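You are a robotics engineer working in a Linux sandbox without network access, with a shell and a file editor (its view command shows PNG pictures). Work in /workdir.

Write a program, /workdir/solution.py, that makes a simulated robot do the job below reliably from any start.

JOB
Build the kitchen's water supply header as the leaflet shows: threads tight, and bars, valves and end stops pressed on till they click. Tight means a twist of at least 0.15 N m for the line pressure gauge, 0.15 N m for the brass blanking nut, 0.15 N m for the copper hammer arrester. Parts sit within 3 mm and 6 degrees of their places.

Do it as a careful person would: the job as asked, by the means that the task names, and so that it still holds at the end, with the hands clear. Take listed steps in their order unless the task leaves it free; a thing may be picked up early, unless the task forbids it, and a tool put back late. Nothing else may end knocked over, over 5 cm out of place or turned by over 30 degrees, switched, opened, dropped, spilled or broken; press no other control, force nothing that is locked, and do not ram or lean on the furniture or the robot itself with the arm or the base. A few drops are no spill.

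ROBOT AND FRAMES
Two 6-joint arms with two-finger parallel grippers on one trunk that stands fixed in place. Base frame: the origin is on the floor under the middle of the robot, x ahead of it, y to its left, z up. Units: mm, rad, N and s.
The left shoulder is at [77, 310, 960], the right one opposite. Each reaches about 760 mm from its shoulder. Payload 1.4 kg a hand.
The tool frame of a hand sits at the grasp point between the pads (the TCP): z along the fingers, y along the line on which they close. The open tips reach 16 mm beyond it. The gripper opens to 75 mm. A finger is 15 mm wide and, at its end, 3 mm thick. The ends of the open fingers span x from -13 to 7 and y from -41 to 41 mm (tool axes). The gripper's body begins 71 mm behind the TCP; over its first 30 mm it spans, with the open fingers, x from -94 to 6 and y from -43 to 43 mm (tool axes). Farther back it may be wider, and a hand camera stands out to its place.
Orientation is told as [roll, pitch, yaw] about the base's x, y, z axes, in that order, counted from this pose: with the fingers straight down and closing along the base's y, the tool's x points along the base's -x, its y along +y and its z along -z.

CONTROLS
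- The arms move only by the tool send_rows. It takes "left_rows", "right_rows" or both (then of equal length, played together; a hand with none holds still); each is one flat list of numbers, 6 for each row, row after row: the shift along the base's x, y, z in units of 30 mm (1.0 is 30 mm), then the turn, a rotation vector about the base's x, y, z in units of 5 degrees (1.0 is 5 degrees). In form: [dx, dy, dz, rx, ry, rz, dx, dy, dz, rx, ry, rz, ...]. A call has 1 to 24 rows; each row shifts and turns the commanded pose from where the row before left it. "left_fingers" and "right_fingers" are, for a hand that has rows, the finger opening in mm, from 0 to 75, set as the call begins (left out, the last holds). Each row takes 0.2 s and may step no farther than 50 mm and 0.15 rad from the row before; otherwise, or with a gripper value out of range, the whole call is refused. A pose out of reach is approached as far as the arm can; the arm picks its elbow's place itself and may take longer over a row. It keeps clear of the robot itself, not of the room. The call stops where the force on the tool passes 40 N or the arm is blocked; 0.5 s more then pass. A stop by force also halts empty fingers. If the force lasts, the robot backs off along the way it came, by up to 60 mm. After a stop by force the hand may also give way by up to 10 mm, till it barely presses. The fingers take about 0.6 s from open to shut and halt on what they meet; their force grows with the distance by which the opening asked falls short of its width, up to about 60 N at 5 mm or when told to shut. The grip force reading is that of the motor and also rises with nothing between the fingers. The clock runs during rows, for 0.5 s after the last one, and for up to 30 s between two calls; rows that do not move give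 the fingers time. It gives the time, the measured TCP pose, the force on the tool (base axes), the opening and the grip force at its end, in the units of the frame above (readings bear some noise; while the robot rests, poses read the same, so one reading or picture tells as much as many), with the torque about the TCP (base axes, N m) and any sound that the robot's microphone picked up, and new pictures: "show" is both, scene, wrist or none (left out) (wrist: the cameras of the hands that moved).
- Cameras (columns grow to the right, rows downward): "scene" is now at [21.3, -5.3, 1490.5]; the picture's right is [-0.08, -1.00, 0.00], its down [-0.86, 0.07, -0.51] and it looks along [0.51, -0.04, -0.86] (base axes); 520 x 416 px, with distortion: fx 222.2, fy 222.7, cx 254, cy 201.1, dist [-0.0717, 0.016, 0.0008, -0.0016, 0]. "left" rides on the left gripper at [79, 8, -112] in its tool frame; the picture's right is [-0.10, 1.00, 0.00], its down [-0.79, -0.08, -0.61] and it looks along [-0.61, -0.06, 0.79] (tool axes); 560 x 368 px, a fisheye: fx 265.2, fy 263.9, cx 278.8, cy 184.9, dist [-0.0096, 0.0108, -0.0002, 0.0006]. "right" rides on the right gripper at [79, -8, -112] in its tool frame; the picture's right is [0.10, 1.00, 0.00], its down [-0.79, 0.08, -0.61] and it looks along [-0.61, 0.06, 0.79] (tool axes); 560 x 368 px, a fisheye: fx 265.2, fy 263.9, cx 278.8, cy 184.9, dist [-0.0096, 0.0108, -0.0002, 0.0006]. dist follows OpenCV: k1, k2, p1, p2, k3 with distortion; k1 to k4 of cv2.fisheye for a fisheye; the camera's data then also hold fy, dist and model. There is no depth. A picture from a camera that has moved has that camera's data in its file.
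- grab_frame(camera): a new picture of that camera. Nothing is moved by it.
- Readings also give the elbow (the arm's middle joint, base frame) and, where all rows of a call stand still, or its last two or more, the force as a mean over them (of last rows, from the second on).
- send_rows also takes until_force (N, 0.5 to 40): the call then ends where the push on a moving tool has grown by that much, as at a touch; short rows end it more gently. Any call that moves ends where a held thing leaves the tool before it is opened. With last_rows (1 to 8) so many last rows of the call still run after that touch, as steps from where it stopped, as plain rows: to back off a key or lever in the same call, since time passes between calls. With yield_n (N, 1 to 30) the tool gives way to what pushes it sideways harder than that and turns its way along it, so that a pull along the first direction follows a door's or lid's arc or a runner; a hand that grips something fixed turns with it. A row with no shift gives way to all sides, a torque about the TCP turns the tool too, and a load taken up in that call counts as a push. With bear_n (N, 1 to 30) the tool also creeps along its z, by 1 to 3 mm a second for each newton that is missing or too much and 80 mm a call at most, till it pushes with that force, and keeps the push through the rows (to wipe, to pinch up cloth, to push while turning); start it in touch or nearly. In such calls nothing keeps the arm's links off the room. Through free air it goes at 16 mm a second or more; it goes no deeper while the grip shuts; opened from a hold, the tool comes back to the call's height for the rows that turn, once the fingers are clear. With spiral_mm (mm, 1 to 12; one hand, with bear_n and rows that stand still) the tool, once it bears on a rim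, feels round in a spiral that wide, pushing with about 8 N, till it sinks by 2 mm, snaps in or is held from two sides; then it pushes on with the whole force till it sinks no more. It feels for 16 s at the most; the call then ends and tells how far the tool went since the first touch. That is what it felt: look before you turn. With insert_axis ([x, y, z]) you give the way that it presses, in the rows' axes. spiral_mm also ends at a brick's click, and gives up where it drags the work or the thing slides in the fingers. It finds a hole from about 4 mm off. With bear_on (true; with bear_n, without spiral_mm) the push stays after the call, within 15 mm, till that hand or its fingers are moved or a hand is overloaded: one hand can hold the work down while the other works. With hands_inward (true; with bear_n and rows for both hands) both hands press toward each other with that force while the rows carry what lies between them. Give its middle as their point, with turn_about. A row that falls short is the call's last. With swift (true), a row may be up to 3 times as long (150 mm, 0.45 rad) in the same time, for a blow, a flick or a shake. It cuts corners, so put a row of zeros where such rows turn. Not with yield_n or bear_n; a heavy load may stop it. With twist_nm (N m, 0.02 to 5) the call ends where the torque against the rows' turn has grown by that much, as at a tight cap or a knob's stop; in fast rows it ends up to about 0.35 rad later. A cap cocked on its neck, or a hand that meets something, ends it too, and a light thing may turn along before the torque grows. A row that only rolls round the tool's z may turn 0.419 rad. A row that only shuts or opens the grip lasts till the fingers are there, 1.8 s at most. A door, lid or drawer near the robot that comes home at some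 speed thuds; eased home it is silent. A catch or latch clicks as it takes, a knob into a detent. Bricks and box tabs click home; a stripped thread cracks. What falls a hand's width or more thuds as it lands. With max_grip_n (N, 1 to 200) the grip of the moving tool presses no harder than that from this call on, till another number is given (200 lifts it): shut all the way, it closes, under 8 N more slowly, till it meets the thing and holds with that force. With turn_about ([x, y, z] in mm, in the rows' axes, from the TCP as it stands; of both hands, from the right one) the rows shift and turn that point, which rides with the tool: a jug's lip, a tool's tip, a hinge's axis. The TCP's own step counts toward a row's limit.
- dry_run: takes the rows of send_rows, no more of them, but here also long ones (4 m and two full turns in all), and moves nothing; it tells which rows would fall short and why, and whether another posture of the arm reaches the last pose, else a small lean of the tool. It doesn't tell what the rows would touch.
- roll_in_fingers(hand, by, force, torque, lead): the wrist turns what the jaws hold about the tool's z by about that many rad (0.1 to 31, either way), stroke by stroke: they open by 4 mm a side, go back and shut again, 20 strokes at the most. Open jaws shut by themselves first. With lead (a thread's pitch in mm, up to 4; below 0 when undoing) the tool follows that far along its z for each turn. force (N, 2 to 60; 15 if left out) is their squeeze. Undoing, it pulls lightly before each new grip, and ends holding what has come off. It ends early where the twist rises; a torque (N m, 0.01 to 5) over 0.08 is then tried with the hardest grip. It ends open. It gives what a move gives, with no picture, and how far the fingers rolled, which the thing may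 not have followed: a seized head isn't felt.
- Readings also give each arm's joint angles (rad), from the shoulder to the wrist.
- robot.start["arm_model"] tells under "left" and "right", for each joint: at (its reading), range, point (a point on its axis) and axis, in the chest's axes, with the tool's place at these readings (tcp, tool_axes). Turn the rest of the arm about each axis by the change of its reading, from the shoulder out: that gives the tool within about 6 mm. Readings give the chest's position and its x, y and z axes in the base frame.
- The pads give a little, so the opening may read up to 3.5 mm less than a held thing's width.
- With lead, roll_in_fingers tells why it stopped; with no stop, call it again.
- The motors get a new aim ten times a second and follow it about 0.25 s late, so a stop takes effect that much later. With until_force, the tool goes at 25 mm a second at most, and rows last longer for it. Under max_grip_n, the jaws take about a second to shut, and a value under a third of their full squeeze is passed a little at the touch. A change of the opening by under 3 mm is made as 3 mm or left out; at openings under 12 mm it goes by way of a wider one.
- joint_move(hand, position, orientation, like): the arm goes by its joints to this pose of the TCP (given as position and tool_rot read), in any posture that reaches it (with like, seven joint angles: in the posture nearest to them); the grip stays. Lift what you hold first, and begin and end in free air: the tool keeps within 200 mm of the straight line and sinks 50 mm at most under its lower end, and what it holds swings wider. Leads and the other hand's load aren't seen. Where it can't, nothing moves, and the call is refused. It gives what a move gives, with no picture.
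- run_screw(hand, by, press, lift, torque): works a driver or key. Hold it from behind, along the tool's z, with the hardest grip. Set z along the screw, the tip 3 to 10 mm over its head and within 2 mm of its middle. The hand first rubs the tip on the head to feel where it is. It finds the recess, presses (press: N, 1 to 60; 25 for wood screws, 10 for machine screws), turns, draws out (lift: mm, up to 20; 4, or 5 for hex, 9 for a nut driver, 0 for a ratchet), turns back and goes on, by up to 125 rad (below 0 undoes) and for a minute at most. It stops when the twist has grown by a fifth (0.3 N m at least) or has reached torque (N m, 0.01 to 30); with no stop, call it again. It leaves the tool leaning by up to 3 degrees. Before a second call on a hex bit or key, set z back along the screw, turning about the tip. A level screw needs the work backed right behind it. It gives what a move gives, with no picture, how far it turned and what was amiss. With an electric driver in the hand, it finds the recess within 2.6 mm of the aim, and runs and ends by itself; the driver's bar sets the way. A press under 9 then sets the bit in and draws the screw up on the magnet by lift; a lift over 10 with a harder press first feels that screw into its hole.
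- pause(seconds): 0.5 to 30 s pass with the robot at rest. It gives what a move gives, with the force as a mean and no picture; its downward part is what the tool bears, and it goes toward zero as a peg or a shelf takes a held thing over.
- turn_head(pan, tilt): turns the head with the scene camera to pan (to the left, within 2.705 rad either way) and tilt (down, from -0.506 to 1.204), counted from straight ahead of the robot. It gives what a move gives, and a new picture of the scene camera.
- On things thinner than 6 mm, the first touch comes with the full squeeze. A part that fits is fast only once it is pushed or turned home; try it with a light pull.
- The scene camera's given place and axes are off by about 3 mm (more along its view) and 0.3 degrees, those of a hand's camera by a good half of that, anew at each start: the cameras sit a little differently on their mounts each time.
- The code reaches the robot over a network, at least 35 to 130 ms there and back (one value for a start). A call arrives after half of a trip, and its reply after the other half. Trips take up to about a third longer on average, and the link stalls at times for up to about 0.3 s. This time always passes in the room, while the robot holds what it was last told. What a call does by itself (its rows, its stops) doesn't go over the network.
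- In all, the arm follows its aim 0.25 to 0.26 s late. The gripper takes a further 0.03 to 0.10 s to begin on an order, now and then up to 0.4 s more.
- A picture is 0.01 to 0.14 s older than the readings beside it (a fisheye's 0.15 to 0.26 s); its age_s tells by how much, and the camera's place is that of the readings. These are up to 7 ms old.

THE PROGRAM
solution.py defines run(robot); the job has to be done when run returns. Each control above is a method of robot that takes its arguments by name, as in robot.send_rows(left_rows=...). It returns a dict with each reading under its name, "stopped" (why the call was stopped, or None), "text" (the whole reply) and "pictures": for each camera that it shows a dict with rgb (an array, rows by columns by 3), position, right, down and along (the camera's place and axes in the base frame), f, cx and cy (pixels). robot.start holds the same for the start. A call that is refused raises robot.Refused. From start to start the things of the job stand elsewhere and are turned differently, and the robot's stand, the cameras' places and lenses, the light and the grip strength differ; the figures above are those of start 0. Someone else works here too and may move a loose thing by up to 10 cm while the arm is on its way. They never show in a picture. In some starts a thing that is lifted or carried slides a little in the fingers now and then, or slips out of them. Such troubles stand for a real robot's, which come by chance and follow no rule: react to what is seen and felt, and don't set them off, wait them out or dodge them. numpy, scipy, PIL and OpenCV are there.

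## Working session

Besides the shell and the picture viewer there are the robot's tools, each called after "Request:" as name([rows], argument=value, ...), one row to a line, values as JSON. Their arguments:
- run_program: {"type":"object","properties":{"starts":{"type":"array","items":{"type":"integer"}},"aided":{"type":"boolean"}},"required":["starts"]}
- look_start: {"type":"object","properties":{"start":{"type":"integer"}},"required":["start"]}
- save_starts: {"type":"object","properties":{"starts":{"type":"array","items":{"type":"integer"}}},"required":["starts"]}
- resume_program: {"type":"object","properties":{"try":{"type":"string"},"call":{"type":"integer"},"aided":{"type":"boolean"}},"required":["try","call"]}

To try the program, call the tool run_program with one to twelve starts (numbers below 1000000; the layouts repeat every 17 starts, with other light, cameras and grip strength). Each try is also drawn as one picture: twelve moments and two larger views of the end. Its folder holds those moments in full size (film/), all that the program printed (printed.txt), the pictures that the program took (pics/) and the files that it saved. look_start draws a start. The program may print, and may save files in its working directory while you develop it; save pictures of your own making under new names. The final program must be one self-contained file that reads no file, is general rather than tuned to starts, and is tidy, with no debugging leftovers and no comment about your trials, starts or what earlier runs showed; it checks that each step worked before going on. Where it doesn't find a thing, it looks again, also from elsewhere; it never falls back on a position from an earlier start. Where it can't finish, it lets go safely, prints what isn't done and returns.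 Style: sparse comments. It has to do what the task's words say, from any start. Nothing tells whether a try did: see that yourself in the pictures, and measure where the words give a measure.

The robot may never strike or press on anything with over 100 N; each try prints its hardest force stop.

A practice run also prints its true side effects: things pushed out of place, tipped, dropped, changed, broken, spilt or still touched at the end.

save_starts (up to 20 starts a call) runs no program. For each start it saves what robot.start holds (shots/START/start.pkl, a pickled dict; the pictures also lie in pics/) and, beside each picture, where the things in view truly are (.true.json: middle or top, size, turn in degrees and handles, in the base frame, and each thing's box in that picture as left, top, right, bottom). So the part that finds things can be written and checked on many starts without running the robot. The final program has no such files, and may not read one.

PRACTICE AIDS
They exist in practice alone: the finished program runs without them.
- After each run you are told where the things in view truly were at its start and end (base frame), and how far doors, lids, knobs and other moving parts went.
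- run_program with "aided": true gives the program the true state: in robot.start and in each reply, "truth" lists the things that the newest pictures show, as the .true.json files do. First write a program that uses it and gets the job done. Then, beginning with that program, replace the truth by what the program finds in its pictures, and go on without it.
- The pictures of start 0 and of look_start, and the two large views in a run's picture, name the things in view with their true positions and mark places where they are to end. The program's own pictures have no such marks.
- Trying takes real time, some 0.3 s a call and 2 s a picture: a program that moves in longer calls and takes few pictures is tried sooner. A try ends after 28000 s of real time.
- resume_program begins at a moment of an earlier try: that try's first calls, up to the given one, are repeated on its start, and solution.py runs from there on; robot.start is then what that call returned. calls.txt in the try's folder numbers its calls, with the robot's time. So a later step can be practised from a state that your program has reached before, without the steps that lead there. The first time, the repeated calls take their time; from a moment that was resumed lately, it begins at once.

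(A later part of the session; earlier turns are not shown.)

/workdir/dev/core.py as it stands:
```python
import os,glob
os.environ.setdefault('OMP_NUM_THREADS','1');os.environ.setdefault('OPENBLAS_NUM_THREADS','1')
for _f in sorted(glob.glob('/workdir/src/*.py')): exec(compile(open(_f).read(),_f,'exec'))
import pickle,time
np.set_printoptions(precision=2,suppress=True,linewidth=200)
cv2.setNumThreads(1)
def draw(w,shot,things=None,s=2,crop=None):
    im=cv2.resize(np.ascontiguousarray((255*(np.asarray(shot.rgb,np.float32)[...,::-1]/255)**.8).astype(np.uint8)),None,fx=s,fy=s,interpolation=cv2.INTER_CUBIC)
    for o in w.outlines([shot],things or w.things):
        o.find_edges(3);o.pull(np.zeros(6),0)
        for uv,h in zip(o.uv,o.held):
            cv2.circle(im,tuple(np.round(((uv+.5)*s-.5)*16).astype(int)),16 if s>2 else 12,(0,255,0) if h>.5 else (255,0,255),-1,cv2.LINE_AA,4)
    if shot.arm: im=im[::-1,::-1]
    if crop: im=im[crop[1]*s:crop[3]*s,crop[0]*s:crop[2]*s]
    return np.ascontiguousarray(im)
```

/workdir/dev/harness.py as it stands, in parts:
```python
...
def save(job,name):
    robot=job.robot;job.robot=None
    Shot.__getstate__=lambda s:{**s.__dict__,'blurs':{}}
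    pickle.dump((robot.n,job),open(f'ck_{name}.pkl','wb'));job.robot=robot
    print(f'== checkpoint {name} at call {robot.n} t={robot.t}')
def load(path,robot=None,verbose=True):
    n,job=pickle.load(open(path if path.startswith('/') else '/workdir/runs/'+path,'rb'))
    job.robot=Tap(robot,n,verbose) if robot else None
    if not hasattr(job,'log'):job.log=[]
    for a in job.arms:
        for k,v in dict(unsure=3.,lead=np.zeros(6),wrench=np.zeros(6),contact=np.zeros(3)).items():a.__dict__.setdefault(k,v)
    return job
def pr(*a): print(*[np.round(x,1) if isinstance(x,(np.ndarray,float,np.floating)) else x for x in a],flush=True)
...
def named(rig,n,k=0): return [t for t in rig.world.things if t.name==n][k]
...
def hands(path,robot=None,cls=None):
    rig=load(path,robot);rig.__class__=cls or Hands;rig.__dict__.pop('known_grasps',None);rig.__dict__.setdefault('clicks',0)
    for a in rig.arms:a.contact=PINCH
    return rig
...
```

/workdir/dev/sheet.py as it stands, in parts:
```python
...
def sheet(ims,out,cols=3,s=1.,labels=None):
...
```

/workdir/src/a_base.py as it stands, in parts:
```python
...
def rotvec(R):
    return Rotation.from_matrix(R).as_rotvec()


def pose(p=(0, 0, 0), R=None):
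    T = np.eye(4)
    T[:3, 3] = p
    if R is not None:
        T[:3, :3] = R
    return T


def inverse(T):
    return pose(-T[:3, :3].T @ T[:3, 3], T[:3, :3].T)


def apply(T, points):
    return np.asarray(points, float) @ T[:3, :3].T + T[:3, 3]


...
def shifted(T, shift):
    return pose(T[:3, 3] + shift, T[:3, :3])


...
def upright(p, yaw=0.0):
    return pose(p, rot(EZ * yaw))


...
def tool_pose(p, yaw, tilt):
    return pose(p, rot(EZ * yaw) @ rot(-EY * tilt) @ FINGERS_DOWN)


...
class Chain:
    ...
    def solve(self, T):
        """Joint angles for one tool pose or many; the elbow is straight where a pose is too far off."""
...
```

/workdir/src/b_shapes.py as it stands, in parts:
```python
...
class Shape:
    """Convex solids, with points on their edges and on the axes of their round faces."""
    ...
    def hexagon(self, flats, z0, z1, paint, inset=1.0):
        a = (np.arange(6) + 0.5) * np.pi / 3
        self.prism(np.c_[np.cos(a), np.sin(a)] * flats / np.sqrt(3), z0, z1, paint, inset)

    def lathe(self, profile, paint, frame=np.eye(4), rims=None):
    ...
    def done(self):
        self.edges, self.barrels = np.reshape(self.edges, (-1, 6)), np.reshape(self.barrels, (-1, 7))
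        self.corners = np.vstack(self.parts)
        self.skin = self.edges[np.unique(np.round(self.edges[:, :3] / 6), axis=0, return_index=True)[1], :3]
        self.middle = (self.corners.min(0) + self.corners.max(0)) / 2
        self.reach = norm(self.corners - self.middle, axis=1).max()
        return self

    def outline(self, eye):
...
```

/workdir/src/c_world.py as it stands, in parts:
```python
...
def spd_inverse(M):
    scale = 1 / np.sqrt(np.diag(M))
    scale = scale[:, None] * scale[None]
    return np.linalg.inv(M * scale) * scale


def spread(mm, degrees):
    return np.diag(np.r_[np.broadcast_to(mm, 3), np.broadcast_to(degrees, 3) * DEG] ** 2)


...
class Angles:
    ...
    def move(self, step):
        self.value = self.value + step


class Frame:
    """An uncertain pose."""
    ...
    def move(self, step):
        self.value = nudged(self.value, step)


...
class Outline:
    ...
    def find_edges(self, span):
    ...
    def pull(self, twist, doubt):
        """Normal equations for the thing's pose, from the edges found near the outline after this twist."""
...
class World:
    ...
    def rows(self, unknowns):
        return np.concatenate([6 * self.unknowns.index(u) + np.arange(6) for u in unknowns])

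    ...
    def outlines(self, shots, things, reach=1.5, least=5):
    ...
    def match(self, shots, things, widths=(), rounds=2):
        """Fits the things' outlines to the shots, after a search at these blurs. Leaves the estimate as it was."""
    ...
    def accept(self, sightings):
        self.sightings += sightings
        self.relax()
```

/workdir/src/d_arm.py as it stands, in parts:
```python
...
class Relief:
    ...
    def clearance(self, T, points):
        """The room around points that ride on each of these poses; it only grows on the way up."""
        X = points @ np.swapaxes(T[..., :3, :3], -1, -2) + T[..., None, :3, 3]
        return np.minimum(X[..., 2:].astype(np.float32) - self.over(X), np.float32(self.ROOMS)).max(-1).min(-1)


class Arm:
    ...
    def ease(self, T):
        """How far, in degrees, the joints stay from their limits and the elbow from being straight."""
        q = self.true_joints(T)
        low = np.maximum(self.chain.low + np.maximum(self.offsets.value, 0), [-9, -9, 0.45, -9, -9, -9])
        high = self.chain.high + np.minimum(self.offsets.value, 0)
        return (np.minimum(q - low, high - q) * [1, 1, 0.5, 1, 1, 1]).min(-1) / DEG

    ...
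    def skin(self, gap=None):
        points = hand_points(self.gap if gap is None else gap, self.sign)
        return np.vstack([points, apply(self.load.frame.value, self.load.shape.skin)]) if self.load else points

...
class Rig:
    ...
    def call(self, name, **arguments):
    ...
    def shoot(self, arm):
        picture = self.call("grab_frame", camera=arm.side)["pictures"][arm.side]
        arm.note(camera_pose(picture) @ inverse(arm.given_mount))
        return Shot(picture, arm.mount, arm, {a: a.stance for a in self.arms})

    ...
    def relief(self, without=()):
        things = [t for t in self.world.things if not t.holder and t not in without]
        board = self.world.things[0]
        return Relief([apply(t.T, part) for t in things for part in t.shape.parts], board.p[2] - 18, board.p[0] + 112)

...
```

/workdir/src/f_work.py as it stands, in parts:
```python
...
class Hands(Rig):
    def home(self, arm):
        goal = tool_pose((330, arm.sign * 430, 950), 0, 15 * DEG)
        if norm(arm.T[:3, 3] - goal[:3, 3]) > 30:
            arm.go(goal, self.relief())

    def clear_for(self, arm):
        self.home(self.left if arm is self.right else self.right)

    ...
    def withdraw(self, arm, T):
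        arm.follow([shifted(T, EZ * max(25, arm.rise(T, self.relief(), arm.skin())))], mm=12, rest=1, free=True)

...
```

View /workdir/v/a.png

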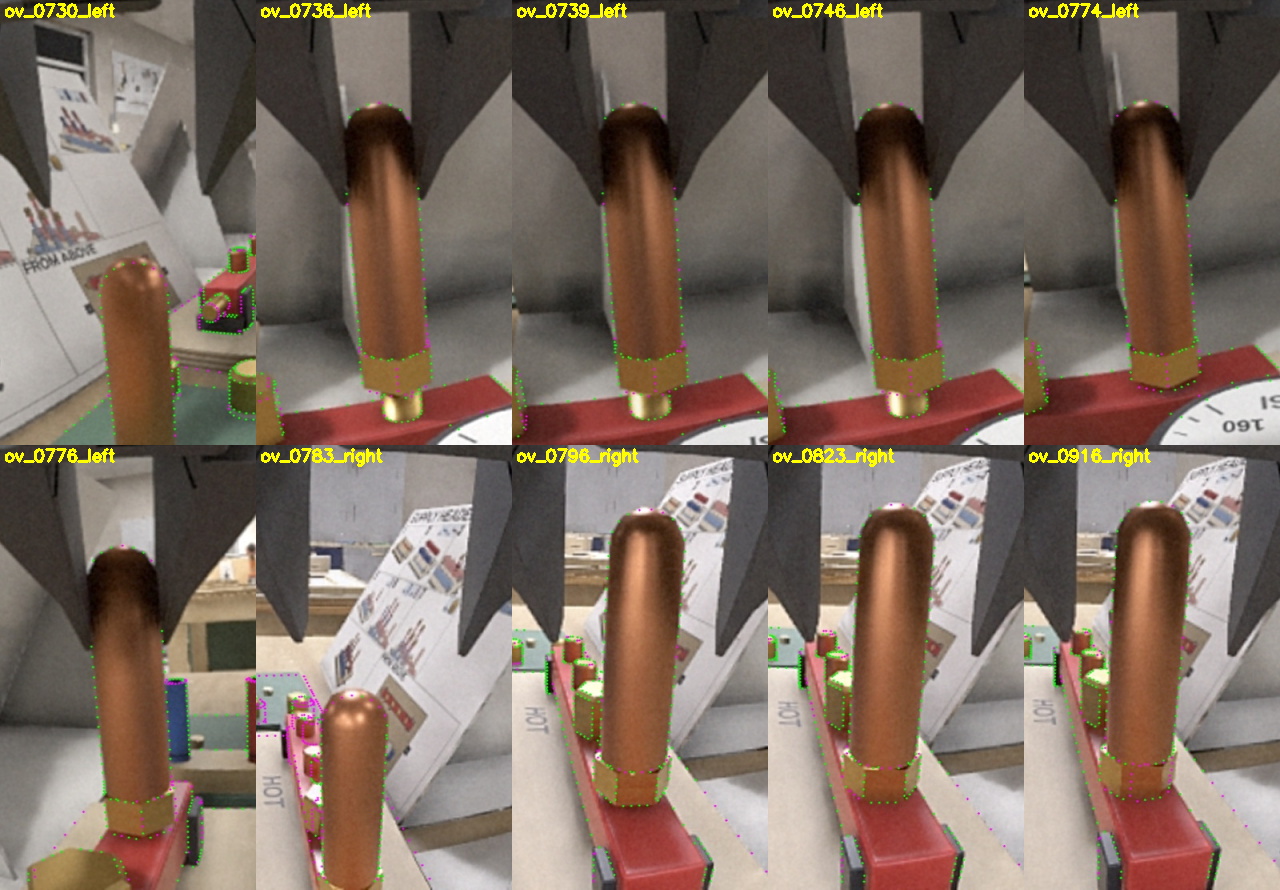

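```bash
cd /workdir
cat > solution.py <<'EOF'
import sys; sys.path.insert(0,'/workdir/dev')
from harness import *
def run(robot):
    rig=hands('019_start3/ck_gaugetight.pkl',robot);w=rig.world;rig.robot.n=916
    rig.call('pause',seconds=.5)
    for a in rig.arms:a.aim=a.read;a.unsure=3.
    t=named(rig,'arrester');t.frame=w.add(Frame(named(rig,'red bar').T@upright([90,0,27.8],-38*DEG+np.pi/2)),spread(.3,[.3,.3,10]))
    rig.withdraw(rig.right,rig.right.T);S=[]
    for a,views in ((rig.right,[((600,-150,860),60,50),((560,-170,850),20,50),((500,-170,840),50,40),((620,-130,930),40,40),((500,-130,930),30,30),((430,-90,860),10,30),((450,-60,950),0,15),((420,-40,900),30,35),((470,-200,900),75,30)]),
                    (rig.left,[((590,20,880),-70,55),((560,-20,930),-45,45),((490,40,900),-70,35),((440,-10,870),-30,35),((470,0,960),-40,20),((420,-70,880),-10,40)])):
        rig.clear_for(a)
        for p,y,tl in views:
            T=tool_pose(p,y*DEG,tl*DEG);R=rig.relief()
            while R.clearance(T,a.skin())<10:T=shifted(T,EZ*8)
            if a.ease(T)<2:continue
            a.go(T,R);sh=rig.shoot(a);S.append(sh)
            w.accept([x for x in w.match([sh],[x for x in w.things if x is not t],(3,1.5)) if x.held>.4*x.count])
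    rig.home(rig.left);rig.shots=S;save(rig,'views')
EOF
```

```text
(no output)
```

Request:
resume_program(try="019_start3", call=916)

```text
start 3: the program ran to its end; ended at 1530 s after 36 calls; force stops 0; side effects: none; picture: runs/020_start3/film.png
truly, at the start (base frame, mm): red test pipe middle [373.0, -213.0, 787.0], turned -92.0 degrees; red test pipe middle [541.0, -220.0, 787.0], turned -92.0 degrees; blue test pipe middle [429.0, -215.0, 787.0], turned -92.0 degrees; blue test pipe middle [597.0, -222.0, 787.0], turned -92.0 degrees; blue test pipe middle [485.0, -217.0, 787.0], turned -92.0 degrees; red header bar middle [470.0, 356.0, 773.0], turned 4.0 degrees; red push-fit valve middle [370.0, -285.0, 779.0], turned -2.0 degrees; brass end stop middle [370.0, 206.0, 763.0], turned -86.0 degrees; red push-fit valve middle [538.0, -292.0, 779.0], turned -2.0 degrees; brass end stop middle [537.0, 219.0, 763.0], turned -86.0 degrees; blue header bar middle [479.0, -355.0, 773.0], turned -2.0 degrees; blue push-fit valve middle [426.0, -287.0, 779.0], turned -2.0 degrees; brass end stop middle [426.0, 211.0, 763.0], turned -86.0 degrees; blue push-fit valve middle [594.0, -294.0, 779.0], turned -2.0 degrees; brass end stop middle [593.0, 223.0, 763.0], turned -86.0 degrees; blue push-fit valve middle [482.0, -289.0, 779.0], turned -2.0 degrees
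truly, at the end (base frame, mm): red test pipe middle [373.0, -213.0, 787.0], turned -92.0 degrees; red test pipe middle [541.0, -220.0, 787.0], turned -92.0 degrees; blue test pipe middle [488.0, -30.0, 868.0], turned -142.0 degrees; blue test pipe middle [597.0, -222.0, 787.0], turned -92.0 degrees; blue test pipe middle [485.0, -217.0, 787.0], turned -92.0 degrees; red header bar middle [588.0, 11.0, 789.0], turned -90.0 degrees; red push-fit valve middle [370.0, -285.0, 779.0], turned -2.0 degrees; brass end stop middle [488.0, -30.0, 900.0], turned -79.0 degrees; red push-fit valve middle [538.0, -292.0, 779.0], turned -2.0 degrees; brass end stop middle [537.0, 219.0, 763.0], turned -86.0 degrees; blue header bar middle [488.0, 11.0, 789.0], turned -90.0 degrees; blue push-fit valve middle [426.0, -287.0, 779.0], turned -2.0 degrees; brass end stop middle [426.0, 211.0, 763.0], turned -86.0 degrees; blue push-fit valve middle [482.0, -30.0, 823.0], turned -91.0 degrees; brass end stop middle [593.0, 223.0, 763.0], turned -86.0 degrees; blue push-fit valve middle [482.0, -289.0, 779.0], turned -2.0 degrees
== checkpoint views at call 952 t=1530.3
```

```bash
cd /workdir; cat > dev/fitdims.py <<'EOF'
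import sys;sys.path.insert(0,'/workdir/dev')
from harness import *
from sheet import sheet
def hexs(s,af,z0,z1,c0,c1,k=.87):
    s.hexagon(af,z0,z1,'brass')
def mk(kind,col,d):
    s=Shape()
    if kind=='arrester':
        s.hexagon(d['af'],0,d['az'],'brass');r,top=d['ar'],d['ah']
        s.lathe([(d['az'],r)]+[(top-r+r*np.sin(a),r*np.cos(a)) for a in np.radians([0,25,50,75])],'copper',rims=(0,));s.balls.append((EZ*(top-r),r))
    if kind=='nut':
        s.hexagon(d['nf'],0,d['nc'],'brass');s.hexagon(d['nf'],d['nc'],d['nh'],'brass',inset=d['ni']/10)
    if kind=='gauge':
        s.hexagon(d['gf'],0,d['gh'],'brass');s.lathe([(d['gh'],d['gn']),(d['g0'],d['gn'])],'brass',rims=());s.lathe([(d['g0'],d['gr']),(d['g1'],d['gr'])],'black');s.lathe([(d['g1'],d['gd']),(d['g1']+.2,d['gd'])],'white',rims=(1,))
    if kind=='stop':
        s.lathe([(0,d['e0']),(d['eg'],d['e0'])],'grey',rims=(0,));s.lathe([(d['eg'],d['er']),(d['ec'],d['er']),(d['eh'],d['et'])],'brass')
    if kind=='pipe':
        s.lathe([(0,d['pr']),(d['ph'],d['pr'])],col);s.lathe([(d['ph'],d['pb']),(d['ph']+.1,d['pb'])],col+' bore',rims=(1,));s.lathe([(d['m0'],d['pr']+.1),(d['m1'],d['pr']+.1)],'black')
    if kind=='valve':
        r=d['vr'];s.lathe([(0,r),(d['vh'],r)],col);s.lathe([(d['v0'],r+.1),(d['v1'],r+.1)],'brass',rims=(1,));s.lathe([(d['v2'],r+.1),(d['v3'],r+.1)],'brass',rims=(0,))
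        s.lathe([(d['vh'],d['vb']),(d['vh']+.1,d['vb'])],col+' bore',rims=(1,));s.lathe([(12,3.5),(d['l0'],3.5)],'brass',shifted(ALONG_X,EZ*29),rims=());s.box((d['l0'],d['l1']),(-d['lw'],d['lw']),(d['lz0'],d['lz1']),'black')
    if kind=='bar':
        s.box((-d['bl'],d['bl']),(-d['bw'],d['bw']),(0,d['bh']),col);s.lathe([(-156.5,7.1),(-d['bl'],7.1)],'brass',shifted(ALONG_X,EZ*13.9))
        for x,f in zip(PORTS,FITTINGS[col]):
            if f=='valve':s.lathe([(d['bh'],d['sr']),(d['sh']-1.5,d['sr']),(d['sh'],d['sr']-1.5)],'copper',pose(EX*x),rims=(0,2))
            else:s.lathe([(d['bh'],d['tr']),(d['th'],d['tr'])],'brass',pose(EX*x))
    return s.done() if s.solids else None
d=dict(af=25.5,az=15,ar=12.5,ah=104,nf=25.1,nc=21,nh=23,ni=8.5,gf=25,gh=14,gn=5,g0=27.8,g1=48.1,gr=24.6,gd=22.2,e0=12.5,eg=4,er=12.3,ec=22.8,eh=26,et=9.5,pr=7.8,ph=75,pb=5.6,m0=22,m1=23.5,
  vr=13,vh=58,v0=1.5,v1=6,v2=52,v3=56.5,vb=7.7,l0=18.5,l1=24.8,lw=3,lz0=13.6,lz1=44.3,bl=134.5,bw=13.4,bh=27.8,sr=7.7,sh=45.8,tr=7.5,th=39.2)
def fit(w,shots,d,fixed=()):
    dims=[k for k in d if k not in fixed];N=6*len(w.unknowns);n=N+len(dims);alt={}
    for t in w.things:
        b=mk(t.kind,t.colour,d)
        if b is None:continue
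        t.shape=b
        if t.name not in alt:
            L=[mk(t.kind,t.colour,{**d,k:d[k]+2e-3}) for k in dims]
            alt[t.name]=[None if s.edges.shape!=b.edges.shape or s.barrels.shape!=b.barrels.shape or (np.array_equal(s.edges,b.edges) and np.array_equal(s.barrels,b.barrels)) else s for s in L]
    H=np.zeros((n,n));g=np.zeros(n);H[:N,:N]=w.info;g[:N]=-w.info@w.away
    for o in w.outlines(shots,w.things):
        o.find_edges(4);o.pull(np.zeros(6),0.3)
        if o.held.sum()<.3*len(o.uv):continue
        lik=o.weight*np.exp(-.5*o.found**2/.8);sh=lik/(lik.sum(0)+.12);off=(sh*o.found).sum(0)/(sh.sum(0)+1e-9);wt=sh.sum(0)/.12
        eye=inverse(o.T)[:3,3];P0=apply(o.T,o.thing.shape.outline(eye)[0]);idx=((P0[None]-o.X[:,None])**2).sum(2).argmin(1)
        cols=list(w.rows([u for u,_ in o.slopes]));A=[o.J@J for _,J in o.slopes]
        for j,s2 in enumerate(alt.get(o.thing.name,[])):
            if s2 is not None: cols.append(N+j);A.append(((apply(o.T,s2.outline(eye)[0][idx])-o.X)/2e-3*o.J[:,:3]).sum(1)[:,None])
        A=np.c_[.2*o.outward,.12*o.normal,np.hstack(A),off];M=A.T@(A*wt[:,None]);M=M[3:,3:]-M[3:,:3]@np.linalg.solve(M[:3,:3]+np.eye(3),M[:3,3:])
        np.add.at(H,np.ix_(cols,cols),M[:-1,:-1]);np.add.at(g,cols,M[:-1,-1])
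    H[N:,N:]+=np.eye(len(dims));C=spd_inverse(H);x=C@g
    w.away=w.away+x[:N]
    for u,p in zip(w.unknowns,x[:N].reshape(-1,6)):u.move(p)
    for k,v in zip(dims,x[N:]):d[k]+=v
    return dict(zip(dims,np.sqrt(np.diag(C))[N:]))
if __name__=='__main__':
    rig=load('020_start3/ck_views.pkl');w=rig.world;w.sightings=[];w.covariance=None
    for i in range(6):s=fit(w,rig.shots,d,('vh','ph','eh'))
    print(' '.join(f'{k}={d[k]:.2f}({s[k]:.1f})' for k in s))
    for t in w.things:
        if abs(t.p[1])<150:pr(t.name,t.p,rotvec(t.T[:3,:3])/DEG)
    print(len(rig.shots));sheet([draw(w,rig.shots[i],s=3,crop=(170,110,390,368)) for i in (0,2,5,9)],'/workdir/v/a.png',2)
EOF
python3 dev/fitdims.py
```

```text
af=25.06(0.1) az=14.74(0.1) ar=12.33(0.0) ah=103.77(0.1) nf=25.15(0.1) nc=20.99(0.1) nh=22.89(0.1) ni=8.73(0.0) gf=25.09(0.1) gh=14.09(0.1) gn=6.84(0.1) g0=27.35(0.1) g1=48.14(0.1) gr=24.67(0.0) gd=22.26(0.0) e0=12.18(0.0) eg=3.93(0.0) er=12.30(0.0) ec=22.83(0.0) et=9.54(0.0) pr=7.66(0.0) pb=5.78(0.0) m0=21.14(0.1) m1=24.47(0.0) vr=12.95(0.0) v0=1.50(1.0) v1=5.97(0.0) v2=51.87(0.0) v3=56.50(1.0) vb=7.83(0.0) l0=18.34(0.0) l1=25.02(0.0) lw=3.28(0.0) lz0=13.88(0.1) lz1=44.41(0.1) bl=134.69(0.0) bw=13.36(0.0) bh=27.59(0.0) sr=7.82(0.0) sh=45.55(0.0) tr=7.50(1.0) th=39.20(1.0)
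board [538.   -0.2 758. ] [-0.   0.   0.1]
blue pipe [487.7 -30.2 830.3] [  -0.1   -0.2 -148. ]
red bar [587.7  -0.3 766.5] [ -0.4   0.5 -89.9]
stop [487.7 -30.1 887.5] [ -0.1  -0.3 -80.3]
blue bar [488.1  -0.3 766.4] [  0.5  -0.3 -90. ]
blue valve [488.2 -30.2 794.3] [   0.9    0.7 -180. ]
gauge [487.8 -90.5 794.3] [  0.1   0.2 129.8]
nut [588.  -30.3 794.4] [ 0.2 -0.4 90. ]
arrester [588.  -90.4 794.1] [ -0.    0.1 -39.1]
15
```

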